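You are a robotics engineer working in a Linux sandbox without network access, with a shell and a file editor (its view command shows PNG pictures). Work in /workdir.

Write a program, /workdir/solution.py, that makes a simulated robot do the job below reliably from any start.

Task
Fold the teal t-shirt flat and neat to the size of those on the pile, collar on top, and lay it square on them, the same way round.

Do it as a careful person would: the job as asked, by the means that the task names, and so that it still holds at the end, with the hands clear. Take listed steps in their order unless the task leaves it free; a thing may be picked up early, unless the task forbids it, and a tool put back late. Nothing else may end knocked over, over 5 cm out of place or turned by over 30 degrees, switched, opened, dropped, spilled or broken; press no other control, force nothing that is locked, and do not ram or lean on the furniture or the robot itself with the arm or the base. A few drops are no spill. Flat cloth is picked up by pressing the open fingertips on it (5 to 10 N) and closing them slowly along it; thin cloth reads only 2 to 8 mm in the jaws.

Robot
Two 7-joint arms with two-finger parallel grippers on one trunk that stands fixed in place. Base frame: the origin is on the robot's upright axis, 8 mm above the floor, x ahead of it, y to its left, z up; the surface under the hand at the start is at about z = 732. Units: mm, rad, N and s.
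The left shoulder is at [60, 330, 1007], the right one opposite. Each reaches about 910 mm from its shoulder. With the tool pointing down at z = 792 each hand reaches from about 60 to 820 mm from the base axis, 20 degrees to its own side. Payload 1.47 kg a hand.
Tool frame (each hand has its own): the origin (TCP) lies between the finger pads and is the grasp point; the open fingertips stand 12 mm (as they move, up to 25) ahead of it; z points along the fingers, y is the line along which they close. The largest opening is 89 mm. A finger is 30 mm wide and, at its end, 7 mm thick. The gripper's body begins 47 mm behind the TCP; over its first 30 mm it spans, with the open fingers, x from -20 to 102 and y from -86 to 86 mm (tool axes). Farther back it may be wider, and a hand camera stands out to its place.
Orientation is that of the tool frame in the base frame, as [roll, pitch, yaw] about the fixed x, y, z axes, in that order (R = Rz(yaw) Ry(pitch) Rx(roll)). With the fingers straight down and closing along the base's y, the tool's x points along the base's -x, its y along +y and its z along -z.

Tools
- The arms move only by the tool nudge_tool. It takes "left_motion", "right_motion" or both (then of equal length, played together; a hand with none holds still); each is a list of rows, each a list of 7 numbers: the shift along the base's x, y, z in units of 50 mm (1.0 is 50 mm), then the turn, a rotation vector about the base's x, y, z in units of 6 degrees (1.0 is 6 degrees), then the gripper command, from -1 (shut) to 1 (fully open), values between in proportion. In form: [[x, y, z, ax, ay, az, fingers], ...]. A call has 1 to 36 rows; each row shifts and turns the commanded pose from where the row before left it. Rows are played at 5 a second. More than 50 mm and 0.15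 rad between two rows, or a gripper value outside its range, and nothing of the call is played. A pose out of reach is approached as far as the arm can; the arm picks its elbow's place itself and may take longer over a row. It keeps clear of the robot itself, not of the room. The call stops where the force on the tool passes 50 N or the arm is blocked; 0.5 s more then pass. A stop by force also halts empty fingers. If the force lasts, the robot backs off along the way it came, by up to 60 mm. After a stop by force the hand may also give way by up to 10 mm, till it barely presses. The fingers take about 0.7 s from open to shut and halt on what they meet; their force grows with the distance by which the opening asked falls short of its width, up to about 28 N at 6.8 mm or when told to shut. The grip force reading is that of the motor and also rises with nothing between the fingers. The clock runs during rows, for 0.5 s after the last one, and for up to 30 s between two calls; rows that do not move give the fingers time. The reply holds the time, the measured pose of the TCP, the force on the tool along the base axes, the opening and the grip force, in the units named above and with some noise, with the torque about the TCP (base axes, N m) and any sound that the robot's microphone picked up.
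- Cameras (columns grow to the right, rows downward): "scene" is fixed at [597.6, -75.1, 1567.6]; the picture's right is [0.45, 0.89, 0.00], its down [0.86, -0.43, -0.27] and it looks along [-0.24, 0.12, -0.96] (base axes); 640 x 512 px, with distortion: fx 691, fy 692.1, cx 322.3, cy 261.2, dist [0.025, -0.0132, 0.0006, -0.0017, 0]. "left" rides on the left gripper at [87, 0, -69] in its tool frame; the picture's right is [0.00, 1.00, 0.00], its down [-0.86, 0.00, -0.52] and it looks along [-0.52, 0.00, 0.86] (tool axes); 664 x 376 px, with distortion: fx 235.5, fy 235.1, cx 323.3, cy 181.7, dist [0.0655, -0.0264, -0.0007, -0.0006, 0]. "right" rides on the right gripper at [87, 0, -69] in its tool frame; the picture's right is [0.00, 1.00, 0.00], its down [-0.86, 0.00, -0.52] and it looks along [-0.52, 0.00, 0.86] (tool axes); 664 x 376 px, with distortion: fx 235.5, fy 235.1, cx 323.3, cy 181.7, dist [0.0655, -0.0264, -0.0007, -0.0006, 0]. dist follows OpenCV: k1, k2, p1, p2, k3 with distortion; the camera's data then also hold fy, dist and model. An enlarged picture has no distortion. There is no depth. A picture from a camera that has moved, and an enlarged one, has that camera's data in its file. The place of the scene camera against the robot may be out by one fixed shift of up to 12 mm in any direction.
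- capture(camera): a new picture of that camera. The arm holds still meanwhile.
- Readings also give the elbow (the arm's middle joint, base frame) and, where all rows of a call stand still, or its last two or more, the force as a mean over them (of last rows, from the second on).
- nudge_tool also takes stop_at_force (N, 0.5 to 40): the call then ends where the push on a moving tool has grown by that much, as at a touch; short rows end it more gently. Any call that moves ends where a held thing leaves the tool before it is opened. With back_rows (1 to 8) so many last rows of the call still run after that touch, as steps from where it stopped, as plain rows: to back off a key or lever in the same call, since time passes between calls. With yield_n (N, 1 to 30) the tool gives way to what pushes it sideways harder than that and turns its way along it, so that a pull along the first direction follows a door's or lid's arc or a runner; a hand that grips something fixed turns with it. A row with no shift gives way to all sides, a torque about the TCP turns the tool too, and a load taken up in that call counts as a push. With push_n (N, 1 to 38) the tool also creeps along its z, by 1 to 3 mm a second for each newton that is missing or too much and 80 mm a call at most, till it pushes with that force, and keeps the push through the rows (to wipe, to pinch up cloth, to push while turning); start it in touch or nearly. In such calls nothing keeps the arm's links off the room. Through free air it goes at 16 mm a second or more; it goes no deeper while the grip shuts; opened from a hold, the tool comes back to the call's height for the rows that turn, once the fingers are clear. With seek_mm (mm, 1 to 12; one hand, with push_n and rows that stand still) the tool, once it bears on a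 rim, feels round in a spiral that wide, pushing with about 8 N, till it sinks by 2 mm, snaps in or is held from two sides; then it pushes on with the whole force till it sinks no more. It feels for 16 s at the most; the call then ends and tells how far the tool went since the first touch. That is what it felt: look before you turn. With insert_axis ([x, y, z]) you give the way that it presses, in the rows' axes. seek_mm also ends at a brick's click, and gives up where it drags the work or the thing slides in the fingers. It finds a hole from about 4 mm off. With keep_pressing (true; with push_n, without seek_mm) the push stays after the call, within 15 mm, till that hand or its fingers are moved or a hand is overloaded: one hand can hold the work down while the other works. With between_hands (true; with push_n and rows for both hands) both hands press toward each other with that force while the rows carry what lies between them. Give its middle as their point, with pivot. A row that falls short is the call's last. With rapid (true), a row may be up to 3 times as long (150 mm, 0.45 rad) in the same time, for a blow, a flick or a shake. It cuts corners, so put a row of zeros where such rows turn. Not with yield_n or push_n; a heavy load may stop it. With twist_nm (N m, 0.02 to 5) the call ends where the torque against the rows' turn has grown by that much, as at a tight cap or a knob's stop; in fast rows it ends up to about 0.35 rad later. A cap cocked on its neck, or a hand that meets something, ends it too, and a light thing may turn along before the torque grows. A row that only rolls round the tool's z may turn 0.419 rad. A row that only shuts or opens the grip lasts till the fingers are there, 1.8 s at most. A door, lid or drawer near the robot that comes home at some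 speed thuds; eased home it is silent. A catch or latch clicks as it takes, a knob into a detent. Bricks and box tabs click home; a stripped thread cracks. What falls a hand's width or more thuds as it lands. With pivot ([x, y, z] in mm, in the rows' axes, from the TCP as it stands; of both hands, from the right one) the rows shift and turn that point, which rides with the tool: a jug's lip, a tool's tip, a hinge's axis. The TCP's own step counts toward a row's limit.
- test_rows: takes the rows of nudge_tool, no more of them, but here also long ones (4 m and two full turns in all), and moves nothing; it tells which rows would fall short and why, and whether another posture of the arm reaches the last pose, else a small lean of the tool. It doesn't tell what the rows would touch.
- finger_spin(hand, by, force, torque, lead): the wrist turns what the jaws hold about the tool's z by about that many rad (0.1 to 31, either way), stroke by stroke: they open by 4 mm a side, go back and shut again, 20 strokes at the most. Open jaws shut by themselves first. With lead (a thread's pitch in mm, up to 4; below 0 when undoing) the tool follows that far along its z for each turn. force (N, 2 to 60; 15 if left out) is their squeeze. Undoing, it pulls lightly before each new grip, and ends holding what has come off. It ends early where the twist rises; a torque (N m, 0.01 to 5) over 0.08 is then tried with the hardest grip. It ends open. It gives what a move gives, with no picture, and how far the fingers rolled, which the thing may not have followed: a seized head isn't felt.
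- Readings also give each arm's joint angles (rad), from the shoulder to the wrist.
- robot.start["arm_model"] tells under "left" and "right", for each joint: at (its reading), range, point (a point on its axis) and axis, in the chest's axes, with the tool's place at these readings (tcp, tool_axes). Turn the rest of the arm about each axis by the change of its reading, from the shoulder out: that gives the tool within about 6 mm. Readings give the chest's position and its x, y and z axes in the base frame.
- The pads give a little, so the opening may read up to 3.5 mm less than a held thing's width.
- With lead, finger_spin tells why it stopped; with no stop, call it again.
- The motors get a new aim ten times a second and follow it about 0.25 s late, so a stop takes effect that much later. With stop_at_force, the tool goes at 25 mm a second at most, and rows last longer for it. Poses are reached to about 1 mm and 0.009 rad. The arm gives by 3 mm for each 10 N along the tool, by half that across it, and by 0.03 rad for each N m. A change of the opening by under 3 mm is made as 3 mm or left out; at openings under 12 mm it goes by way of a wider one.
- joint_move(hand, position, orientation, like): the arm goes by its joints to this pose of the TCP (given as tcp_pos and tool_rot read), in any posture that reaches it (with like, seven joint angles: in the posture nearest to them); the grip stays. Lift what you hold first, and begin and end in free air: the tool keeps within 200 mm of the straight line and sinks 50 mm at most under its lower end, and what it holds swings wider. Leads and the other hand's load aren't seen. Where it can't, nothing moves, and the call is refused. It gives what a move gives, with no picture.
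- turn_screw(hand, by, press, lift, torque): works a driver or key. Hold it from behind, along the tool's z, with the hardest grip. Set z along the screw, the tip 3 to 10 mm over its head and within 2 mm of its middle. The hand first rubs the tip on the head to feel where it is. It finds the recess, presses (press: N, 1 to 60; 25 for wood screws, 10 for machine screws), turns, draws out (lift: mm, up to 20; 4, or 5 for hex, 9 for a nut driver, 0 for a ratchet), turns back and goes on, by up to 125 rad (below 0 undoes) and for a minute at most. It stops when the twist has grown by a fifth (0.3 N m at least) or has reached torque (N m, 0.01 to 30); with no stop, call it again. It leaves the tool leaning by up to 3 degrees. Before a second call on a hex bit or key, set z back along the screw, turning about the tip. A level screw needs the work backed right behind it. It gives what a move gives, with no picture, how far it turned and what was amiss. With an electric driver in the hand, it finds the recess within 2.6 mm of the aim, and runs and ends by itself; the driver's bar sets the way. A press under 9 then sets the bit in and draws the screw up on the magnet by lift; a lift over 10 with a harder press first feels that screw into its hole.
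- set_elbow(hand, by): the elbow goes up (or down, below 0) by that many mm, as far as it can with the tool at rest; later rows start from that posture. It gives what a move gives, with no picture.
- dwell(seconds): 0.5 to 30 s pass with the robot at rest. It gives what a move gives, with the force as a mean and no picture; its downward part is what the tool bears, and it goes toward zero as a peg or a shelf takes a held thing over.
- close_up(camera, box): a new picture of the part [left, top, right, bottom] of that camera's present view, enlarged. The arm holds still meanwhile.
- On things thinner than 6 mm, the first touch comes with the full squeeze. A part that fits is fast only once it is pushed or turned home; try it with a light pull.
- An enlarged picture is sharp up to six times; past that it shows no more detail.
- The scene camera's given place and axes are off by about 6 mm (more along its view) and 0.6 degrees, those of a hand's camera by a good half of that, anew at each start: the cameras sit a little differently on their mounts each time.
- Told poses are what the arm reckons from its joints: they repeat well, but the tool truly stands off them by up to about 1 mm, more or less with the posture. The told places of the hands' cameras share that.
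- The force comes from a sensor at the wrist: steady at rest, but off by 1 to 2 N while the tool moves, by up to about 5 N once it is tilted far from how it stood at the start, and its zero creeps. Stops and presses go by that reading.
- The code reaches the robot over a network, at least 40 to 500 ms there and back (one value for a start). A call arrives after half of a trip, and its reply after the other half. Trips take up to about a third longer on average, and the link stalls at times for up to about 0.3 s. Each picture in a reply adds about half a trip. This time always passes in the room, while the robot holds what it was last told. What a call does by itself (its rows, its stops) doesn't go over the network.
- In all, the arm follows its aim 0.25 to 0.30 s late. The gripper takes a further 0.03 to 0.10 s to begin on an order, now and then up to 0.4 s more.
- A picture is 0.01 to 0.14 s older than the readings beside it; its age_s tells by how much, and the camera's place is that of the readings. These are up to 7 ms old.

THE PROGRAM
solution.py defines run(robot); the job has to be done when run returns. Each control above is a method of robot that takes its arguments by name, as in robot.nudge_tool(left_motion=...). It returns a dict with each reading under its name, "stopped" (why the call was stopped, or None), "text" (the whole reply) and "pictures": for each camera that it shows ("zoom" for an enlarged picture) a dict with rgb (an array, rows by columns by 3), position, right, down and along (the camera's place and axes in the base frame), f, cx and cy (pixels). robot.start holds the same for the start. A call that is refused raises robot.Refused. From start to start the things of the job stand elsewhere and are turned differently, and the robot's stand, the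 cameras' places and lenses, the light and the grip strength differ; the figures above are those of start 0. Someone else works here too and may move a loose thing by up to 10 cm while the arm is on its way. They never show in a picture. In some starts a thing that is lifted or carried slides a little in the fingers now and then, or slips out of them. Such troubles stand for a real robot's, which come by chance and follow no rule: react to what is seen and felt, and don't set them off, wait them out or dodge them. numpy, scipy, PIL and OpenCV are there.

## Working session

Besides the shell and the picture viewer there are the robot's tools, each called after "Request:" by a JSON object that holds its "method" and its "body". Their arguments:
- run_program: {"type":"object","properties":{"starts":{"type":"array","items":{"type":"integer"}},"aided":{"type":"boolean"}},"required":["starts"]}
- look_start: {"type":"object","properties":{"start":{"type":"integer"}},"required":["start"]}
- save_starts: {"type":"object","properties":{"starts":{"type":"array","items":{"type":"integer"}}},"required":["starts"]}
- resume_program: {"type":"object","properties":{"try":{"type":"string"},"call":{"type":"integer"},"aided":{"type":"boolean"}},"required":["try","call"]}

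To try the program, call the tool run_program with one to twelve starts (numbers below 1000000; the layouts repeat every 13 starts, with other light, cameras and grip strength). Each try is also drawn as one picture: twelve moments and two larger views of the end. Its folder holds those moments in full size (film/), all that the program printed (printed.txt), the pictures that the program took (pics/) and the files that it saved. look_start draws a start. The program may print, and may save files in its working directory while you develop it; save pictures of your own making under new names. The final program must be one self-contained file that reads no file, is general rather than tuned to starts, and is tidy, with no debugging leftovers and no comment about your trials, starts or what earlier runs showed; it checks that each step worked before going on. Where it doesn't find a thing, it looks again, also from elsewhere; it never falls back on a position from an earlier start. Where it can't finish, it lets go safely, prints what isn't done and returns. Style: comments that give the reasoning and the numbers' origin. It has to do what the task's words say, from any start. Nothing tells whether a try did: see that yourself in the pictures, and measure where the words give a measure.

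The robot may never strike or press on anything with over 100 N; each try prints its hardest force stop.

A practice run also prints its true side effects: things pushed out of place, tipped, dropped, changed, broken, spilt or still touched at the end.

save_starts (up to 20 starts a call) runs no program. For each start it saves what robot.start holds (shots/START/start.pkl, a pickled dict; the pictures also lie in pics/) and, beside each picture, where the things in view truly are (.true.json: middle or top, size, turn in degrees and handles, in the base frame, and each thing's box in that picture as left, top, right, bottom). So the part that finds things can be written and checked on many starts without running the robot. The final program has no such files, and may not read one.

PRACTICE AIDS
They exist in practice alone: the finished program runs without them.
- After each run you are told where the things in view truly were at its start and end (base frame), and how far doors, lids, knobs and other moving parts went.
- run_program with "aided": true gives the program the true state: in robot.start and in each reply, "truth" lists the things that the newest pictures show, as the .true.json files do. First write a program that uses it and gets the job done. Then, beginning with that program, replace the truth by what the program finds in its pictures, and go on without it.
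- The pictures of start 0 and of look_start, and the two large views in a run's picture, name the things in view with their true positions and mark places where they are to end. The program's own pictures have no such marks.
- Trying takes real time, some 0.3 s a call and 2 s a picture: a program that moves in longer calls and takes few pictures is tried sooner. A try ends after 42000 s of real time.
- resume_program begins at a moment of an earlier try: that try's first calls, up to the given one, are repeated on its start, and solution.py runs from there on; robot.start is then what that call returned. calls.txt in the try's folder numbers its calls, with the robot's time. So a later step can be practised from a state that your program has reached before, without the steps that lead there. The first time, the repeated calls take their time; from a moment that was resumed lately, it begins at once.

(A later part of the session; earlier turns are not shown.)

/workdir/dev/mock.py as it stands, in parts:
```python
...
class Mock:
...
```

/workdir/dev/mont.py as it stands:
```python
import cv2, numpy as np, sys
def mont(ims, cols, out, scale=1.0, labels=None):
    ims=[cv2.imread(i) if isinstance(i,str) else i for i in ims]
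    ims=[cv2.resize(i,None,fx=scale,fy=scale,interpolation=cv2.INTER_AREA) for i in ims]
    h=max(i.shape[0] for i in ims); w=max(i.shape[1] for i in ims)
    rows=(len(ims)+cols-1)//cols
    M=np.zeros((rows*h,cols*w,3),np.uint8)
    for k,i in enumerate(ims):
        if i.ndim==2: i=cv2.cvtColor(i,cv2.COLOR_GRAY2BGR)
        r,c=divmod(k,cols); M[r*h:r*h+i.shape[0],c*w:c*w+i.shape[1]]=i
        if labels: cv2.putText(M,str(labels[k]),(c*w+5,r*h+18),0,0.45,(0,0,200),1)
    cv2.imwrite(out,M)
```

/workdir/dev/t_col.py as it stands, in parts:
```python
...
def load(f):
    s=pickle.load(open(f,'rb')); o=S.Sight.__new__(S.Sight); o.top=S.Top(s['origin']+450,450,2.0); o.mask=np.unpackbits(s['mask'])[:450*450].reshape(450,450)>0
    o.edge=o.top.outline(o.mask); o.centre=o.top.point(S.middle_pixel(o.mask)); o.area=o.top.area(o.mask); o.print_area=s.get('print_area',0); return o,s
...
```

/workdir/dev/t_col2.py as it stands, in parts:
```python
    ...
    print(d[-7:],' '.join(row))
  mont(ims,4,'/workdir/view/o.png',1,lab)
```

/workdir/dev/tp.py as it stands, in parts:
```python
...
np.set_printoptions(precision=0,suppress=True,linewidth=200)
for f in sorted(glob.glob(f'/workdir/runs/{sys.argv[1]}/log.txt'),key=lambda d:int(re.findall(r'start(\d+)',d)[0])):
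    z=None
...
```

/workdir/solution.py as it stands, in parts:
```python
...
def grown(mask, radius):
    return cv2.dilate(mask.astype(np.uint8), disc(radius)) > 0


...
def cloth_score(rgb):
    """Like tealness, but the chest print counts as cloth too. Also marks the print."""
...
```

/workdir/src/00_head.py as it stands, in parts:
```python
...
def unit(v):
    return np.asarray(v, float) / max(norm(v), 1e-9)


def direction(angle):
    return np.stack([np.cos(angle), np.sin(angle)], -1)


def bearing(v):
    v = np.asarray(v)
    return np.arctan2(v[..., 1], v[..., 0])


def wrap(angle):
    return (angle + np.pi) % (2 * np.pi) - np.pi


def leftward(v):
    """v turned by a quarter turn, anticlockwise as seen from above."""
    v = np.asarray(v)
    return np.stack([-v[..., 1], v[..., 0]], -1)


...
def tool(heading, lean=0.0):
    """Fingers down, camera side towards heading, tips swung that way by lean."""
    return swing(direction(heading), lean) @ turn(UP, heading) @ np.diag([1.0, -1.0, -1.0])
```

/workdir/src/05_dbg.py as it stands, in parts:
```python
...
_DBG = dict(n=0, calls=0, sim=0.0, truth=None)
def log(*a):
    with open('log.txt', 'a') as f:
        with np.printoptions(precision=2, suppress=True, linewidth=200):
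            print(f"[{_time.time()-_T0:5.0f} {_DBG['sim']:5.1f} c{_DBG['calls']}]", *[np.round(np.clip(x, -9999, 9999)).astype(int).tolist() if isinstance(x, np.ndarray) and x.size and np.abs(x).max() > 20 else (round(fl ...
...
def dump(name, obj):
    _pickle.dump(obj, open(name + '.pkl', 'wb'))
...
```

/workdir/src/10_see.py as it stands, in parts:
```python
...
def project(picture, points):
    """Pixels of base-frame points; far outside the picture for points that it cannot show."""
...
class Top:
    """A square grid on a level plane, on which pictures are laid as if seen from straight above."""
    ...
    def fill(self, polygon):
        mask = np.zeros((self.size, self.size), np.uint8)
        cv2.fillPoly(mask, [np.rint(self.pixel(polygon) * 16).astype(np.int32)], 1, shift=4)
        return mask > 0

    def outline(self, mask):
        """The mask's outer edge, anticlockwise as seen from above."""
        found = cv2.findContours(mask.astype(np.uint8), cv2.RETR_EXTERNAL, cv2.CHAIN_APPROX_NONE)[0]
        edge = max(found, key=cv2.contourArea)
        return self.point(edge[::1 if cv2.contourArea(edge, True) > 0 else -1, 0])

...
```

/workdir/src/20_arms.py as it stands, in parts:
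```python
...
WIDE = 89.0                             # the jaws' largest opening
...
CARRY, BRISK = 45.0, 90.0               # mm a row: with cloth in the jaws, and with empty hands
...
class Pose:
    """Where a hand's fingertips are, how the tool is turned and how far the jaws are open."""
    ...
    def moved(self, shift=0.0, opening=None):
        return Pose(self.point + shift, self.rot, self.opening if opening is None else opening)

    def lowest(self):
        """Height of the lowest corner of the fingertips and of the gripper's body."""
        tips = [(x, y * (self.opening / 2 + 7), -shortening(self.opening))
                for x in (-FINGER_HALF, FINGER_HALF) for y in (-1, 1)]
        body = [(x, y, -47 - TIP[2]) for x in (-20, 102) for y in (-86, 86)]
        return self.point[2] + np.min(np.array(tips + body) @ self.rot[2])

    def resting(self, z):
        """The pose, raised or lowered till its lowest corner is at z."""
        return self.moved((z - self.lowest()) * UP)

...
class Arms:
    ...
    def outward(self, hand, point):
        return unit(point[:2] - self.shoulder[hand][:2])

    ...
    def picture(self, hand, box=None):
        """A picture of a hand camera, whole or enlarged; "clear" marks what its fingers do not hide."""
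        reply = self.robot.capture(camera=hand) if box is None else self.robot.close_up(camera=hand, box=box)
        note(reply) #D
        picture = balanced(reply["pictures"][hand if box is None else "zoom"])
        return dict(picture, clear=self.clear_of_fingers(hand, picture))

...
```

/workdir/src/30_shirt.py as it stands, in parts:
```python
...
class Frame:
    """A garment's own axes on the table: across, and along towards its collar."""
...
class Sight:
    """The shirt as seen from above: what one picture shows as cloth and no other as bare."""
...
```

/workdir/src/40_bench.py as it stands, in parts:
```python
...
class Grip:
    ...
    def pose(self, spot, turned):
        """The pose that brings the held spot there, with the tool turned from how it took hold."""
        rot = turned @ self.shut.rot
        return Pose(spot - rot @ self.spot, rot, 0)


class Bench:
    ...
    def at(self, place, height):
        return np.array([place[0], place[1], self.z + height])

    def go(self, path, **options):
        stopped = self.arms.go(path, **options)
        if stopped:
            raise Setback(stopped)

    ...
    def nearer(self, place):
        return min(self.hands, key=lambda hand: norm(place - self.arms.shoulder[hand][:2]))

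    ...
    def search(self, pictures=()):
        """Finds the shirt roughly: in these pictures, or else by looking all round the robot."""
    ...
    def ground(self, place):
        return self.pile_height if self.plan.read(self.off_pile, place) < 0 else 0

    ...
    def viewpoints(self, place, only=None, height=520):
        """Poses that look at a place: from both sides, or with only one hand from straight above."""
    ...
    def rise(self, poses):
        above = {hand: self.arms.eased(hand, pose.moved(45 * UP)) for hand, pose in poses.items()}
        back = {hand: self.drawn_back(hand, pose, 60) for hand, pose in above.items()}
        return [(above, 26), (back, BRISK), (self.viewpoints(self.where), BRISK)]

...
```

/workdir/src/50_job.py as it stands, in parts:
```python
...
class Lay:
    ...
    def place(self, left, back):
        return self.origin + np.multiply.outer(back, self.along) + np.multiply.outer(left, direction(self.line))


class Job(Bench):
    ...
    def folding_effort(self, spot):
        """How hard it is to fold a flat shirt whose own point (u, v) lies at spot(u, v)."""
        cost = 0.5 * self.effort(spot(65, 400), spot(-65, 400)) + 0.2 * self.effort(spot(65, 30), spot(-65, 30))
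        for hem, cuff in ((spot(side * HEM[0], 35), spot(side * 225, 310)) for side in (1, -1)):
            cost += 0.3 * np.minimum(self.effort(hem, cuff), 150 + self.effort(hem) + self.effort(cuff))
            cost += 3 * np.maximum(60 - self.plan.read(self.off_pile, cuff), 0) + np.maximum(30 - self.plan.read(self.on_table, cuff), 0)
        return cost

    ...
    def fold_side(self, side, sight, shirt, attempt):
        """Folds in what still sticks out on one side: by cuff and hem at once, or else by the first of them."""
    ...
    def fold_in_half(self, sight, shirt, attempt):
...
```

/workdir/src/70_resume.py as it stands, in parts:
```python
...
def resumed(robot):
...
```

```bash
cd /workdir && cat > dev/feas.py <<'E'
import sys,os,pickle,numpy as np,itertools
sys.path.insert(0,'/workdir/dev'); from mock import *
os.chdir('/tmp'); S.log=lambda *a:None
class Done(Exception): pass
def make(n=0):
    m=Mock(n); j=S.Job(m); j.z=734.; j.arms.floor=j.z+110; j.plan=S.Top((600,0),900,5.); j.on_table=np.full((360,360),999.); j.off_pile=j.on_table.copy(); j.where=np.array([600.,0])
    j.arms.can=lambda p:True
    def pinch(g,steps,*a,**k): raise Done(g,steps)
    j.pinch=pinch; return j
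def sight(poly):
    s=S.Sight.__new__(S.Sight); s.top=S.Top(poly.mean(0),350,2.); s.mask=s.top.fill(poly); s.edge=s.top.outline(s.mask); s.centre=poly.mean(0); return s
def test(j,c,a,which):
    f=S.Frame(np.array(c)-213*S.direction(a),a); j.where=np.array(c,float); j.arms.aim.update(j.viewpoints(j.where))
    try:
        if which==0: j.fold_in_half(sight(f.place(np.array([(89,0),(89,408),(47,427),(20,414),(-20,414),(-47,427),(-89,408),(-89,0)]))),f,0)
        else: j.fold_side(which,sight(f.place(S.OUTLINE)),f,0)
    except Done as d:
        g,steps=d.args
        if len(g)==1: return '1'
        return 'abcdefghijklmnopq'[int(max(np.degrees(np.arccos(min(1,-x.shut.rot[2,2]))) for x in g.values())/6+.5)]
    except S.OutOfReach: return '-'
if __name__=='__main__':
    j=make()
    for a in map(int,sys.argv[1:]):
        print('angle',a,' y=',list(range(300,-301,-100)))
        for x in range(720,480,-40):
            print(x,*[''.join(test(j,(x,y),np.radians(a),w) for w in (-1,0,1))+'%4d '%min(999,j.folding_effort(lambda u,v:S.Frame(np.array((x,y))-213*S.direction(np.radians(a)),np.radians(a)).place((u,v)))) for y in range(300,-301,-100)],flush=True)
E
export OMP_NUM_THREADS=1; time (timeout 550 python3 dev/feas.py 0 -20 -45 > /tmp/f1 & timeout 550 python3 dev/feas.py -90 -135 180 > /tmp/f2; wait); cat /tmp/f1 /tmp/f2
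```

```text
angle 0  y= [300, 200, 100, 0, -100, -200, -300]
720 1-f 741  i-h 708  f-1 727  1-1 999  1-f 727  h-i 708  f-1 741 
680 1-d 713  i-g 676  d-i 669  fhf  74  i-d 669  g-i 676  d-1 713 
640 1-b 702  g-e 665  big  45  bgb  25  gib  45  e-g 665  b-1 702 
600 1-a 693  fic  72  bif  17  aga  15  fib  17  cif  73  a-1 693 
560 i-a 669  ega  19  afd   8  bib   6  dfa   8  aie  19  a-i 670 
520 hia  65  fga  14  afc   4  aba   0  cfa   4  aff  14  aih  66 
angle -20  y= [300, 200, 100, 0, -100, -200, -300]
720 1-c 770  1-f 795  1-1 999  1-b 687  1-b 707  1-e 999  i-i 702 
680 1-a 720  1-c 715  i-e  67  g-a 669  1-a 667  h-c 677  h-h 674 
640 1-a 708  1ib  76  hid  32  fia  41  i-a 659  g-b 660  f-h 664 
600 1ia 102  1ha  39  hgc  18  dia  15  eia  50  f-a 654  d-g 657 
560 1ia  60  iha  17  fga   7  bfa   7  cia  14  d-a 651  b-f 653 
520 1fa  60  hfa  48  cea   1  bfa   3  efa   9  bha  31  a-e 655 
angle -45  y= [300, 200, 100, 0, -100, -200, -300]
720 1-1 999  1-1 482  1-a 999  1-a 999  1-a 999  1-a 999  1-d 999 
680 1i1 106  1ia  93  1ia 136  1-a 999  1-a 999  1-a 999  i-c 682 
640 1i1  77  1ia  68  1ia  68  1-a 131  1-a 999  h-a 660  g-b 657 
600 1ia  63  1ia  56  1ia  59  1ga  67  h-a 659  g-a 656  f-a 654 
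560 1fa  59  1ha  49  1ha  52  1ia  23  gia  47  e-a 653  e-a 651 
520 1f1  93  1fa  52  1ga  39  gfa  13  fha  17  d-a 650  b-a 649 
angle -90  y= [300, 200, 100, 0, -100, -200, -300]
720 1-b 668  1ia 667  1ia 425  1-a 417  -ia 471  --a 999  1-a 999 
680 1-a 339  1ea 659  1ha 403  1ia 403  1ia  53  1-a 692  1-a 722 
640 1-a 315  1ea 318  1ga 396  iia  17  hia  24  i-a 665  1-a 695 
600 1-a 309  1ga  71  hca  13  hia   7  gha  15  gia  66  h-a 663 
560 1fa 306  hfa  23  gga   8  gca   3  fga   7  fha  26  g-a 659 
520 1ba 304  ifa  12  ffa   4  cca   1  ada   7  bg1  59  f-a 702 
angle -135  y= [300, 200, 100, 0, -100, -200, -300]
720 1-h 691  1fe 662  1fc 656  1gb 655  1ga 656  1gd 435  1i1 729 
680 h-g 305  i-c 305  1fa 651  1ga 627  1ga 410  1ga 113  1id 115 
640 f-f 280  f-b 271  gfa 275  1ga 413  1ga  74  1ga  63  1hc  75 
600 e-e 272  efa 265  efa 266  gfa  16  1ga  56  1ga  54  1ga  65 
560 c-e 266  dfa 262  efa  17  efa  10  iga  18  1ga  48  1fa  58 
520 b-d 263  afa 259  cfa   6  dfa   6  ffa   7  1fa  42  1fa  58 
angle 180  y= [300, 200, 100, 0, -100, -200, -300]
720 hc1 370  1f1 717  1b1 725  1a1 469  1b1 725  1f1 717  1ch 370 
680 fb1 326  gf1 335  1bi 300  iai  48  ib1 300  1fg 335  1bf 326 
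640 dg1 316  ff1 318  gei  34  dad  23  ieh  34  1ff 318  1gd 316 
600 cf1 309  df1  73  feg  17  cac  11  gef  18  1fd  73  1fc 309 
560 af1 304  bf1  53  eef   9  aaa   2  fee   9  1fb  53  1fa 304 
520 af1  70  afh  53  ced  45  bfb   0  dec  45  hfa  53  1fa  70 
real	1m32.689s
user	2m45.445s
sys	0m0.831s
```

```bash
cd /workdir && python3 - <<'E'
import glob,re,numpy as np
for f in sorted(glob.glob('runs/02[89]_*/log.txt')):
    lay=None;out=[]
    for l in open(f):
        if '] lays' in l: ls=l.split('lays')[1].strip()
        m=re.search(r'\] lay \[(-?\d+), (-?\d+)\] (\S+) \[\s*(\S+)\s+(\S+)\s*\] (\S+)',l)
        if m: lay=[float(x) for x in m.groups()]
        m=re.search(r'truth shoulders (\{.*)',l)
        if m:
            t=eval(m[1]); o=np.array(lay[:2]); a=np.array(lay[3:5]); b=np.array([-a[1],a[0]])
            h=np.mean(t['own_corners'][:2],0)[:2]; n=np.array(t['neck'][:2])
            print(f[5:-8],lay[:3],'span',int(lay[5]),'neck',int((n-o)@a),int((n-o)@b),'hem',int((h-o)@a),int((h-o)@b),ls[:60])
E
cat dev/pinch.py | head -30
```

```text
028_start1 [746.0, 66.0, 90.0] span 298 neck -67 3 hem 354 7 [(20, 90, 1), (25, 100, 1), (28, 80, 1), (43, 70, 1), (44, 1
028_start10 [791.0, -67.0, 90.0] span 296 neck -73 -1 hem 345 12 [(43, 90, 1), (45, 80, 1), (54, 100, 1), (64, 110, 1), (74, 
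028_start12 [756.0, 25.0, 90.0] span 296 neck -68 15 hem 352 0 [(22, 90, 1), (31, 80, 1), (31, 100, 1), (45, 110, 1), (49, 
028_start22 [791.0, 16.0, 90.0] span 294 neck -72 4 hem 344 14 [(41, 90, 1), (51, 100, 1), (53, 80, 1), (72, 110, 1), (76, 
028_start22 [791.0, 16.0, 90.0] span 302 neck -67 -6 hem 348 6 [(40, 90, 1), (48, 100, 1), (52, 80, 1), (67, 110, 1), (71, 
028_start22 [791.0, 16.0, 90.0] span 302 neck -69 2 hem 352 -10 [(40, 90, 1), (48, 100, 1), (52, 80, 1), (67, 110, 1), (71, 
028_start3 [616.0, 4.0, 90.0] span 298 neck -68 -5 hem 345 10 [(1, 90, 1), (1, 100, 1), (1, 80, 1), (3, 110, 1), (4, 70, 1
028_start4 [771.0, 80.0, 90.0] span 300 neck -69 7 hem 347 13 [(32, 90, 1), (36, 100, 1), (44, 80, 1), (57, 70, 1), (73, 5
028_start5 [738.0, 15.0, 90.0] span 290 neck -70 11 hem 348 -2 [(15, 90, 1), (19, 100, 1), (23, 80, 1), (32, 110, 1), (35, 
028_start6 [690.0, 127.0, 90.0] span 292 neck -70 16 hem 345 -6 [(10, 90, 1), (12, 80, 1), (18, 70, 1), (25, 100, 1), (33, 5
028_start8 [838.0, 132.0, 90.0] span 296 neck -64 -10 hem 354 4 [(191, 90, 1), (197, 50, 1), (207, 100, 1), (207, 59, 1), (2
028_start9 [693.0, 4.0, 90.0] span 298 neck -71 9 hem 344 -12 [(5, 90, 1), (9, 100, 1), (9, 80, 1), (15, 110, 1), (20, 70,
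029_start1 [746.0, 36.0, 90.0] span 277 neck -45 89 hem 307 -86 [(19, 90, 1), (27, 100, 1), (30, 80, 1), (44, 110, 1), (46, 
029_start1 [746.0, 36.0, 90.0] span 284 neck -72 -13 hem 330 -10 [(19, 90, 1), (27, 100, 1), (29, 80, 1), (43, 70, 1), (52, 1
029_start1 [746.0, 51.0, 90.0] span 299 neck -70 -15 hem 337 -32 [(20, 90, 1), (26, 100, 1), (29, 80, 1), (44, 70, 1), (53, 1
029_start10 [791.0, -22.0, 80.0] span 293 neck -73 -5 hem 342 9 [(46, 80, 1), (48, 90, 1), (57, 100, 1), (66, 110, 1), (77, 
029_start13 [662.0, 3.0, 90.0] span 296 neck -69 17 hem 351 -1 [(2, 90, 1), (2, 80, 1), (3, 100, 1), (6, 110, 1), (7, 70, 1
029_start13 [662.0, 3.0, 90.0] span 300 neck -61 4 hem 359 5 [(2, 90, 1), (2, 80, 1), (3, 100, 1), (6, 110, 1), (7, 70, 1
029_start23 [787.0, -216.0, 130.0] span 295 neck -56 7 hem 359 3 [(313, 130, 1), (414, 140, 1), (502, 119, 1), (712, 150, 1),
029_start23 [772.0, -231.0, 130.0] span 297 neck -59 0 hem 360 7 [(314, 130, 1), (421, 140, 1), (501, 119, 1), (717, 150, 1),
029_start26 [693.0, -10.0, 80.0] span 298 neck -70 15 hem 348 6 [(7, 80, 1), (9, 90, 1), (17, 70, 1), (19, 100, 1), (32, 110
029_start36 [797.0, -50.0, 90.0] span 294 neck -71 15 hem 351 -1 [(51, 90, 1), (51, 80, 1), (61, 100, 1), (72, 110, 1), (87, 
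029_start36 [482.0, -65.0, 90.0] span 297 neck -65 5 hem 354 6 [(35, 90, -1), (36, 80, -1), (38, 100, -1), (75, 70, -1), (8
029_start4 [771.0, 80.0, 90.0] span 298 neck -67 -6 hem 345 3 [(33, 90, 1), (38, 100, 1), (49, 80, 1), (62, 70, 1), (79, 5
029_start4 [771.0, 80.0, 90.0] span 302 neck -65 -1 hem 347 5 [(34, 90, 1), (39, 100, 1), (47, 80, 1), (58, 70, 1), (79, 5
029_start49 [786.0, -226.0, 130.0] span 298 neck -58 6 hem 350 19 [(304, 130, 1), (411, 140, 1), (480, 119, 1), (715, 150, 1),
029_start49 [786.0, -226.0, 130.0] span 295 neck -56 0 hem 345 -1 [(303, 130, 1), (404, 140, 1), (482, 119, 1), (701, 150, 1),
029_start49 [771.0, -226.0, 130.0] span 306 neck -57 8 hem 353 0 [(308, 130, 1), (401, 140, 1), (483, 119, 1), (713, 150, 1),
029_start5 [723.0, 45.0, 90.0] span 296 neck -64 -7 hem 356 13 [(15, 90, 1), (20, 100, 1), (25, 80, 1), (32, 110, 1), (37, 
029_start6 [689.0, 127.0, 90.0] span 298 neck -65 3 hem 355 11 [(11, 90, 1), (14, 80, 1), (20, 70, 1), (26, 100, 1), (61, 5
029_start8 [808.0, 117.0, 50.0] span 298 neck -62 5 hem 350 11 [(230, 50, 1), (231, 90, 1), (234, 70, 1), (236, 80, 1), (24
029_start9 [693.0, 3.0, 90.0] span 298 neck -64 3 hem 355 13 [(6, 90, 1), (10, 100, 1), (11, 80, 1), (16, 110, 1), (21, 7
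import sys,re,glob
rows=[]
for f in sorted(glob.glob(f'/workdir/runs/{sys.argv[1]}/log.txt')):
    g=None; what=''
    for l in open(f):
        m=re.search(r'\] (by \w+|side|half|packet|pull) ',l+' ') or re.search(r'\] (by \w+)',l)
        if m: what=m.group(1)
        m=re.search(r'\] grips \S+ (.*)',l)
        if m: g={h[0][0]:[f.split('/')[-2],what,h,[]] for h in eval(m.group(1))}; rows+=g.values()
        m=re.search(r'\]   ([lr]) \d+ \[.*?\] w (\S+) F \[(.*?)\]',l)
        if m and g and m.group(1) in g and float(m.group(2))<20: g[m.group(1)][3].append((float(m.group(2)),float(m.group(3).split()[2])))
for r in sorted(rows,key=lambda r:(r[1],r[2][2])):
    if r[3] and (abs(r[2][2])>=int(sys.argv[2]) or min(w for w,_ in r[3])<1): print(r[0][2:],r[1],*r[2],'F',r[3][0][1],'w',[w for w,_ in r[3]])
```

```bash
cd /workdir && python3 - <<'E'
import sys,re,glob,numpy as np,collections
rows=[]
for f in sorted(glob.glob('/workdir/runs/029_*/log.txt')):
    g=None; what=''
    for l in open(f):
        m=re.search(r'\] (by \w+|side|half|packet|pull)\s',l)
        if m: what=m.group(1)
        m=re.search(r'\] grips \S+ (.*)',l)
        if m: g={h[0][0]:[f.split('/')[-2],what,h,[]] for h in eval(m.group(1))}; rows+=g.values()
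        m=re.search(r'\]   ([lr]) \d+ \[.*?\] w (\S+) F \[(.*?)\]',l)
        if m and g and m.group(1) in g and float(m.group(2))<20: g[m.group(1)][3].append((float(m.group(2)),float(m.group(3).split()[2])))
D=collections.defaultdict(list)
for r in rows:
    if r[3] and r[1] in('side','half','by shoulders'): D[r[1],int(round(abs(r[2][2])/12)*12)].append('%.0f/%.1f'%r[3][0][::-1])
for k in sorted(D): print(k,' '.join(D[k]))
E
```

```text
('by shoulders', 0) 8/2.4 4/2.8 4/2.8 3/2.4 5/2.2 6/2.8 7/2.3 5/2.1 6/2.3 6/2.4 3/2.4 3/2.3 7/2.3 7/2.3 5/2.3 5/2.9 5/2.1 6/2.3 6/1.1 5/2.4 5/1.9 4/2.3 7/2.3
('by shoulders', 12) 5/3.3
('by shoulders', 24) 4/2.0 2/2.0 4/1.9 3/2.3 3/4.0 2/2.3 4/2.1 4/2.9 4/2.1 4/2.1
('by shoulders', 36) 4/1.9 3/2.9 3/2.4 4/2.1 2/1.9
('by shoulders', 48) 3/2.3
('half', 0) 9/3.7 6/3.2 5/2.4 12/3.6 11/5.6 6/2.4 6/3.5
('half', 12) 6/2.6
('half', 24) 4/2.4 6/4.4
('half', 36) 4/3.2 4/2.8 4/4.1 2/3.2 6/3.1 4/1.6 3/0.0 3/4.1 4/6.5
('half', 48) 5/3.7 7/4.3 4/3.6 3/2.5 7/1.7
('side', 0) 5/2.0 4/2.4 4/2.8 4/2.4 4/2.2 4/2.2 4/1.9 9/2.3 6/0.0 8/2.8 6/3.9 8/2.1 7/2.1 4/3.1 6/1.9 4/2.0 5/2.4 4/2.0 3/2.0 4/2.9 3/2.3 3/2.0 6/2.3 5/2.3 5/2.3 5/2.9 6/2.3 7/2.9 5/2.3 8/2.4 6/2.7 7/1.9 4/2.8 6/3.7 6/2.3 4/0.0 6/2.3 6/2.3 8/2.3 5/2.0
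('side', 12) 4/2.0 4/2.4
('side', 24) 4/2.9 4/2.4 3/2.3 3/2.0 2/2.0 4/2.3
('side', 36) 4/3.3 3/2.9 4/2.0 3/1.2
('side', 48) 3/2.9 3/2.1 4/2.1 3/1.9
```

```bash
cd /workdir && cat dev/bx.sh dev/resume.py src/70_resume.py src/80_x.py; tail -8 runs/029_start10/calls.txt | cut -c1-150; ls runs/029_start10/*.pkl
```

```text
cd /workdir; python3 dev/resume.py "$@"; dev/build.sh 00_head.py 05_dbg.py 10_see.py 20_arms.py 30_shirt.py 40_bench.py 50_job.py 70_resume.py 80_x.py
"""resume.py TRY:NN[:key=value...] ... : writes src/70_resume.py, which restores the job's state at those records."""
import sys,pickle,numpy as np,re
states=[]
for a in sys.argv[1:]:
    t,n,*kv=a.split(':'); s=pickle.load(open(f'/workdir/runs/{t}/s{int(n):02d}.pkl','rb'))
    tm=float([l for l in open(f'/workdir/runs/{t}/calls.txt') if l.split()[0]==str(s['call'])][0].split()[1])
    states.append(dict(time=tm,z=float(s['z']),table=np.round(s['table']).tolist(),pile=(np.round(s['pile'][0],1).tolist(),float(s['pile'][1])),pile_height=float(s['pile_height']),hands=s['hands'],where=np.round(s['where']).tolist(),
        shirt=s.get('shirt'),V={k:eval(v) for k,v in (x.split('=') for x in kv)}))
    print(t,s['name'],'call',s['call'],'time',tm)
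arm=open('/workdir/old/src_v3/59_xlib.py').readline()
open('/workdir/src/70_resume.py','w').write(f'''

{arm}STATES = {states!r}
def resumed(robot):
    robot.start.setdefault('arm_model', ARM)
    s = min(STATES, key=lambda s: abs(s['time'] - robot.start['time'])); V.update(s['V']); log('variant', V)
    job = Job(robot); job.z = s['z']; job.arms.floor = job.z + 110; job.where = np.array(s['where']); job.hands = s['hands']
    job.plan = plan = Top(job.where, 900, 5.0); job.table_edge = np.array(s['table']); job.on_table = plan.depth(plan.fill(job.table_edge))
    job.pile = Frame(*s['pile']); job.pile_height = s['pile_height']; job.off_pile = -plan.depth(plan.fill(job.pile.place(FOLDED))); job.placer = 'right'
    if s['shirt']: job.shirt = Frame(*s['shirt'])
    return job
''')


ARM = {'left': {'at': [0.83339, -0.19757, -0.35989, 2.15723, -0.07505, 1.17059, -2.63213], 'range': [[-3.05433, 3.05433], [-2.02458, 2.05949], [-3.05433, 3.05433], [-0.05236, 3.15905], [-3.05433, 3.05433], [-1.65806, 3.10669], [-3.05433, 3.05433]], 'point': [[60.0, 330.0, 0.0], [60.0, 330.0, 0.0], [21.3, 372.6, 287.3], [67.4, 349.3, 296.9], [371.9, 185.9, 234.7], [371.9, 185.9, 234.7], [438.3, 148.9, 137.7]], 'axis': [[0.0, 0.0, -1.0], [0.7403, 0.6723, 0.0], [0.1319, -0.1453, -0.9806], [0.4607, 0.8849, -0.0691], [-0.8041, 0.4491, 0.3896], [0.4876, 0.8731, 0.0], [0.0, 0.0, 1.0]], 'slides': [False, False, False, False, False, False, False], 'tcp': [438.3, 148.9, -12.1], 'tool_axes': [[-1.0, -0.0001, 0.0], [-0.0001, 1.0, 0.0], [0.0, 0.0, -1.0]]}, 'right': {'at': [1.15384, -0.33632, -0.65048, 2.11883, -0.20822, 1.29905, -2.55342], 'range': [[-3.05433, 3.05433], [-2.02458, 2.05949], [-3.05433, 3.05433], [-0.05236, 3.15905], [-3.05433, 3.05433], [-1.65806, 3.10669], [-3.05433, 3.05433]], 'point': [[60.0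, -330.0, 0.0], [60.0, -330.0, 0.0], [20.8, -418.4, 276.6], [65.9, -395.2, 290.4], [366.3, -214.4, 271.7], [366.3, -214.4, 271.7], [429.6, -172.2, 174.8]], 'axis': [[0.0, 0.0, 1.0], [-0.9143, 0.405, 0.0], [-0.1337, -0.3018, 0.944], [-0.4961, 0.8449, 0.1999], [0.8019, 0.5342, -0.2677], [-0.5542, 0.8324, 0.0007], [0.0003, 0.001, -1.0]], 'slides': [False, False, False, False, False, False, False], 'tcp': [429.6, -172.0, 25.0], 'tool_axes': [[-1.0, 0.0006, -0.0003], [0.0006, 1.0, 0.001], [0.0003, 0.001, -1.0]]}}
STATES = [{'time': 143.1, 'z': 735.1146821946176, 'table': [[923.0, -677.0], [933.0, -667.0], [938.0, -557.0], [953.0, -147.0], [978.0, 543.0], [963.0, 558.0], [558.0, 563.0], [413.0, 563.0], [318.0, 558.0], [303.0, 553.0], [298.0, 533.0], [273.0, -472.0], [273.0, -587.0], [293.0, -627.0], [298.0, -632.0], [343.0, -637.0], [533.0, -652.0], [913.0, -677.0]], 'pile': ([539.4, -380.3], 0.34830163464466923), 'pile_height': 38.85541526631562, 'hands': ('left', 'right'), 'where': [448.0, 5.0], 'shirt': None, 'V': {'spins': [(3, 1.57), (7, 1.57), (4, -3.1)]}}]
def resumed(robot):
    robot.start.setdefault('arm_model', ARM)
    s = min(STATES, key=lambda s: abs(s['time'] - robot.start['time'])); V.update(s['V']); log('variant', V)
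    job = Job(robot); job.z = s['z']; job.arms.floor = job.z + 110; job.where = np.array(s['where']); job.hands = s['hands']
    job.plan = plan = Top(job.where, 900, 5.0); job.table_edge = np.array(s['table']); job.on_table = plan.depth(plan.fill(job.table_edge))
    job.pile = Frame(*s['pile']); job.pile_height = s['pile_height']; job.off_pile = -plan.depth(plan.fill(job.pile.place(FOLDED))); job.placer = 'right'
    if s['shirt']: job.shirt = Frame(*s['shirt'])
    return job

def snap(job, name, target, half=200, camera='scene'):
    p = job.robot.capture(camera=camera); note(p); p = p['pictures'][camera]
    c = project(p, np.array([target]))[0]; r = half * p['f'] / norm(target - p['position']); h, w = p['rgb'].shape[:2]
    box = [int(v) for v in (max(c[0]-1.3*r,0), max(c[1]-r,0), min(c[0]+1.3*r,w-1), min(c[1]+r,h-1))]
    if box[2] - box[0] > 20 and box[3] - box[1] > 20: p = job.robot.close_up(camera=camera, box=box); note(p); p = p['pictures']['zoom']
    _DBG['n'] += 1
    cv2.imwrite(f"z{_DBG['n']:02d}_{name}.jpg", p['rgb'][..., ::-1])
    log('truth', name, {k: v for k, v in (_DBG['truth'] or {}).items() if k not in ('name', 'box')})

def run(robot):
    self = resumed(robot); arms = self.arms
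    def measure(angle):
        sight = self.look(10)
        packet, miss = fit_outline(sight.edge, traced(FOLDED, 5), [Frame(sight.centre, angle + d) for d in (-0.5, 0, 0.5)])
        log('packet', packet.origin, np.degrees(packet.angle), miss, np.ptp(packet.own(sight.edge), axis=0))
        return sight, packet
    _DBG['name'] = 'packet'
    sight, packet = measure(np.pi)
    for force, by in V['spins']:
        hand = 'right'
        out = bearing(arms.outward(hand, sight.centre))
        h0 = out - by / 2
        pose = Pose(self.at(sight.centre, 0), tool(h0), WIDE).resting(self.z + 55)
        self.go([({hand: pose.moved(80 * UP), 'left': self.aside('left', [sight.centre])}, BRISK), ({hand: pose}, 30)])
        arms.go([({hand: pose.resting(self.z + 2)}, 5)], stop_at_force=force)
        p = arms.aim[hand]; log('pressed', p.lowest() - self.z)
        self.go([({hand: Pose(p.point, tool(h0 + by * k / 4), WIDE)}, 30) for k in range(1, 5)])
        snap(self, 'spun', p.point, 170, hand)
        self.go(self.rise({hand: arms.aim[hand]}))
        sight, packet = measure(packet.angle + by)
87 193.1 s nudge_tool
88 196.1 s nudge_tool
89 196.2 s capture
90 196.4 s close_up
91 197.8 s nudge_tool
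92 197.9 s capture
93 198.0 s close_up
94 200.2 s nudge_tool
runs/029_start10/s02.pkl
runs/029_start10/s03.pkl
runs/029_start10/s04.pkl
runs/029_start10/s05.pkl
runs/029_start10/s06.pkl
runs/029_start10/s07.pkl
runs/029_start10/s08.pkl
runs/029_start10/s09.pkl
runs/029_start10/s10.pkl
```

```bash
cd /workdir && cat >> src/05_dbg.py <<'E'


def stereo(job, name, place, ground, height=300, base=80, half=140):
    hand = job.nearer(place); arms = job.arms; views = job.viewpoints(place, hand, ground + height); pose = views[hand]; pics = []
    for s in (-0.5, 0.5):
        arms.go([({**views, hand: pose.moved(s * base * pose.rot[:, 1])}, BRISK)])
        p = arms.picture(hand); px = project(p, [job.at(place + half * direction(a), ground + 20) for a in np.arange(0, 6.3, 0.3)])
        lo, hi = np.maximum(px.min(0), 0), np.minimum(px.max(0), (663, 375))
        q = arms.picture(hand, [int(v) for v in (*lo, *hi)]); q.pop('clear'); pics.append(q)
    _DBG['n'] += 1
    dump(f"r{_DBG['n']:02d}_{name}", dict(pics=pics, place=place, z=job.z + ground, truth=_DBG['truth'], half=half))
    cv2.imwrite(f"z{_DBG['n']:02d}_r{name}.jpg", q['rgb'][..., ::-1])
E
cat > src/80_x.py <<'E'

def run(robot):
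    self = resumed(robot); arms = self.arms
    for h, b in ((300, 80), (400, 120), (300, 140), (480, 160)):
        stereo(self, f'h{h}_{b}', self.pile.origin, self.pile_height, h, b)
E
bash dev/bx.sh 029_start10:10
```

```text
029_start10 placed call 90 time 196.4
1671 solution.py
```

Request:
{"method": "resume_program", "body": {"try": "029_start10", "call": 90, "aided": true}}

```text
start 10: the program ran to its end; ended at 212 s after 24 calls; force stops 0; side effects: none; picture: runs/030_start10/film.png
truly, at the start (base frame, mm): teal t-shirt middle [645.0, -219.0, 758.0], its own corners (two of the hem, then the upper outer ends) [[661.0, -230.0, 734.0], [642.0, -166.0, 734.0], [629.0, -126.0, 738.0], [692.0, -306.0, 734.0]], the middle of its top edge [672.0, -108.0, 734.0], 24% lying open; folded orange t-shirt middle [629.0, -524.0, 764.0], turned -97.0 degrees; folded white t-shirt middle [639.0, -523.0, 743.0], turned -100.0 degrees
truly, at the end (base frame, mm): teal t-shirt middle [613.0, -518.0, 787.0], its own corners (two of the hem, then the upper outer ends) [[683.0, -486.0, 784.0], [680.0, -556.0, 786.0], [669.0, -516.0, 792.0], [623.0, -554.0, 792.0]], the middle of its top edge [734.0, -527.0, 776.0], 29% lying open; folded orange t-shirt middle [628.0, -527.0, 764.0], turned -96.0 degrees; folded white t-shirt middle [639.0, -523.0, 743.0], turned -99.0 degrees
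```

```bash
cd /workdir; cat > dev/rel.py <<'E'
import sys,glob,re,os,pickle,time; sys.path.insert(0,'/workdir/dev'); sys.path.insert(0,'/workdir')
from mont import *
import solution as S
def blurred(a,s): return cv2.GaussianBlur(a,(0,0),s)
def heights(top,pictures,z):
    weaves=[]
    for p in pictures:
        grey=np.log(p['rgb'].sum(2,dtype=np.float32)+20)
        w=blurred(grey,0.8)-blurred(grey,3)
        weaves.append(w/np.sqrt(blurred(w*w,4)+1e-6))
    levels=np.arange(-10,70,1.0)
    match=np.array([blurred(np.multiply(*(top.lay(p,z+l,w)[0] for p,w in zip(pictures,weaves))),4) for l in levels])
    return cv2.medianBlur(np.uint8(np.argmax(match,0)),9)+levels[0],match.max(0)
def one(f):
    d=pickle.load(open(f,'rb')); top=S.Top(d['place'],d['half']+10,1.0); t=time.time()
    h,q=heights(top,d['pics'],d['z'])
    rgb=top.lay(d['pics'][0],d['z']+15,d['pics'][0]['rgb'])[0]
    m=np.all([top.lay(p,d['z']+15,S.cloth_score(p['rgb'])[0].astype(np.float32))[0]>S.TEAL for p in d['pics']],0); m=~S.grown(~S.ndimage.binary_fill_holes(m),10)
    return d,h,q,m,rgb
if __name__=='__main__':
  fs=[f for d in sorted(glob.glob('/workdir/runs/'+sys.argv[1]),key=lambda d:(d.split('/')[-1][:3],int(re.findall(r'start(\d+)',d)[0]))) for f in sorted(glob.glob(d+'/r*.pkl')) if re.search(sys.argv[2],os.path.basename(f))]
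  ims=[];lab=[]
  for f in fs:
    d,h,q,m,rgb=one(f)
    slope=np.hypot(*np.gradient(blurred(h,2.5)))
    print(f[14:-4],'true top %.0f'%(d['truth']['top_z']-d['z']) if d['truth'] else '','pct',np.percentile(h[m],[10,50,90,99,99.8]).round(),'q %.2f'%np.median(q[m]),'steep %.3f'%(slope[m]>0.58).mean())
    c=cv2.applyColorMap(np.uint8(np.clip(h/45*255,0,255)),cv2.COLORMAP_TURBO); c[~m]=0
    ims.append(cv2.resize(np.vstack([x.transpose(1,0,2)[::-1,::-1] for x in (rgb[...,::-1],c)]),(300,600))); lab.append(f[14:-4].replace('start',''))
  mont(ims,int(sys.argv[4]),'/workdir/view/o.png',float(sys.argv[3]),lab)
E
time python3 dev/rel.py '030_*' . 1.2 4
```

```text
030_start10/r01_h300_80 true top 41 pct [13. 20. 27. 37. 46.] q 0.66 steep 0.116
030_start10/r02_h400_120 true top 41 pct [12. 19. 26. 35. 36.] q 0.62 steep 0.110
030_start10/r03_h300_140 true top 41 pct [11. 18. 24. 32. 36.] q 0.58 steep 0.111
030_start10/r04_h480_160 true top 41 pct [12. 19. 27. 36. 36.] q 0.65 steep 0.106
real	0m2.899s
user	0m2.372s
sys	0m0.418s
```

View /workdir/view/o.png

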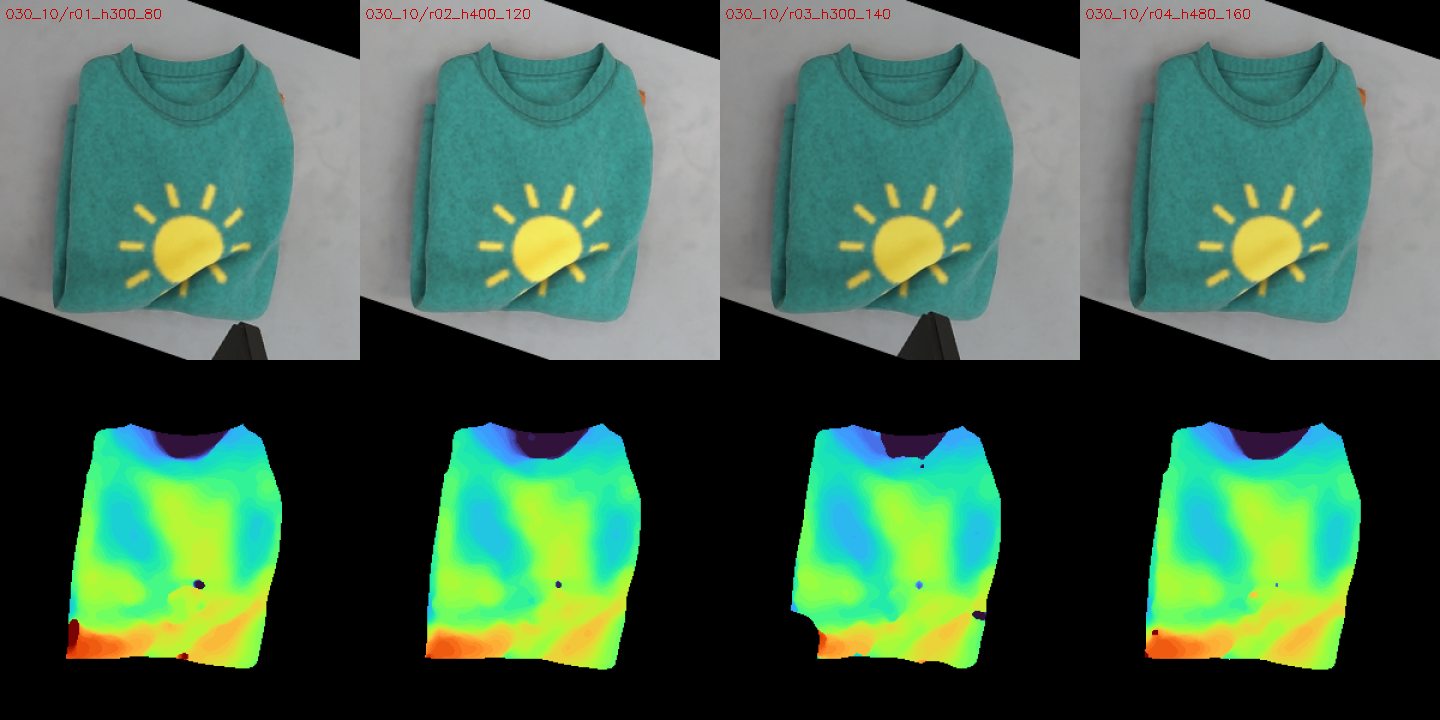

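```bash
cd /workdir; cat > src/80_x.py <<'E'

def stretch(self, place, across, force, first=45, last=WIDE, shift=(0, 0)):
    arms = self.arms; hand = self.nearer(place); z = self.z + self.ground(place)
    out = bearing(arms.outward(hand, place)); heading = out + wrap(2 * (bearing(leftward(across)) - out)) / 2
    pose = Pose(self.at(place, 0), tool(heading), first)
    self.go([({hand: pose.resting(z + 130)}, BRISK), ({hand: pose.resting(z + 40)}, 35)])
    arms.go([({hand: pose.resting(z + 1)}, 4)], stop_at_force=force)
    level = arms.aim[hand].lowest(); log('level', level - z)
    self.go([({hand: pose.moved(np.append(shift, 0) * k, opening=first + (last - first) * k).resting(level)}, 20) for k in np.linspace(0.125, 1, 8)])
    self.go(self.rise({hand: arms.aim[hand]}))

def run(robot):
    self = resumed(robot); arms = self.arms
    stretch(self, np.array([556., -548]), unit([100, 65]), 2)
    stereo(self, 'a', self.pile.origin, self.pile_height, 400, 120)
    stretch(self, np.array([556., -548]), unit([100, 65]), 2)
    stereo(self, 'b', self.pile.origin, self.pile_height, 400, 120)
    for u in (-50, 50):
        stretch(self, self.pile.place((u, -95)), self.pile.across, 5, 40, 40)
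    stereo(self, 'c', self.pile.origin, self.pile_height, 400, 120)
E
bash dev/bx.sh 029_start10:10
```

```text
029_start10 placed call 90 time 196.4
1686 solution.py
```

Request:
{"method": "resume_program", "body": {"try": "029_start10", "call": 90, "aided": true}}

```text
start 10: the program ran to its end; ended at 256 s after 34 calls; force stops 0; side effects: none; picture: runs/031_start10/film.png
truly, at the start (base frame, mm): teal t-shirt middle [645.0, -219.0, 758.0], its own corners (two of the hem, then the upper outer ends) [[661.0, -230.0, 734.0], [642.0, -166.0, 734.0], [629.0, -126.0, 738.0], [692.0, -306.0, 734.0]], the middle of its top edge [672.0, -108.0, 734.0], 24% lying open; folded orange t-shirt middle [629.0, -524.0, 764.0], turned -97.0 degrees; folded white t-shirt middle [639.0, -523.0, 743.0], turned -100.0 degrees
truly, at the end (base frame, mm): teal t-shirt middle [613.0, -517.0, 785.0], its own corners (two of the hem, then the upper outer ends) [[683.0, -486.0, 784.0], [680.0, -556.0, 786.0], [670.0, -515.0, 791.0], [627.0, -552.0, 792.0]], the middle of its top edge [734.0, -527.0, 776.0], 29% lying open; folded orange t-shirt middle [629.0, -527.0, 764.0], turned -96.0 degrees; folded white t-shirt middle [639.0, -523.0, 743.0], turned -99.0 degrees
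```

```bash
cd /workdir; grep -E -A1 "level" runs/031*/log.txt | cut -c1-120; python3 dev/rel.py '031_*' . 1.2 4
```

```text
[   27 201.7 c2] level 10.86
[   65 204.7 c3]   r 8 [556, -548, 773] w 88.8 F [-0.5 -0.1  1.4] q [-0.2  0.5 -0.3  1.9  0.2  0.7  0.4]
--
[  105 218.9 c12] level 10.78
[  132 221.1 c13]   r 8 [555, -548, 774] w 88.8 F [-0.6 -0.2  1.3] q [-0.2  0.5 -0.2  1.9  0.2  0.7  0.5]
--
[  193 234.6 c22] level 8.6
[  227 236.8 c23]   r 8 [536, -464, 784] w 40.0 F [ 0.  -0.1  2.7] q [-0.1  0.3 -0.2  2.1  0.1  0.7 -0.2]
--
[  263 245.9 c26] level 7.31
[  285 248.2 c27]   r 8 [526, -562, 782] w 40.3 F [-0.3 -0.2  2.9] q [-0.2  0.4 -0.2  2.   0.1  0.7 -0.5]
031_start10/r01_a true top 41 pct [11. 17. 24. 33. 38.] q 0.55 steep 0.148
031_start10/r02_b true top 41 pct [12. 18. 26. 34. 42.] q 0.69 steep 0.152
031_start10/r03_c true top 36 pct [12. 18. 25. 30. 65.] q 0.66 steep 0.130
```

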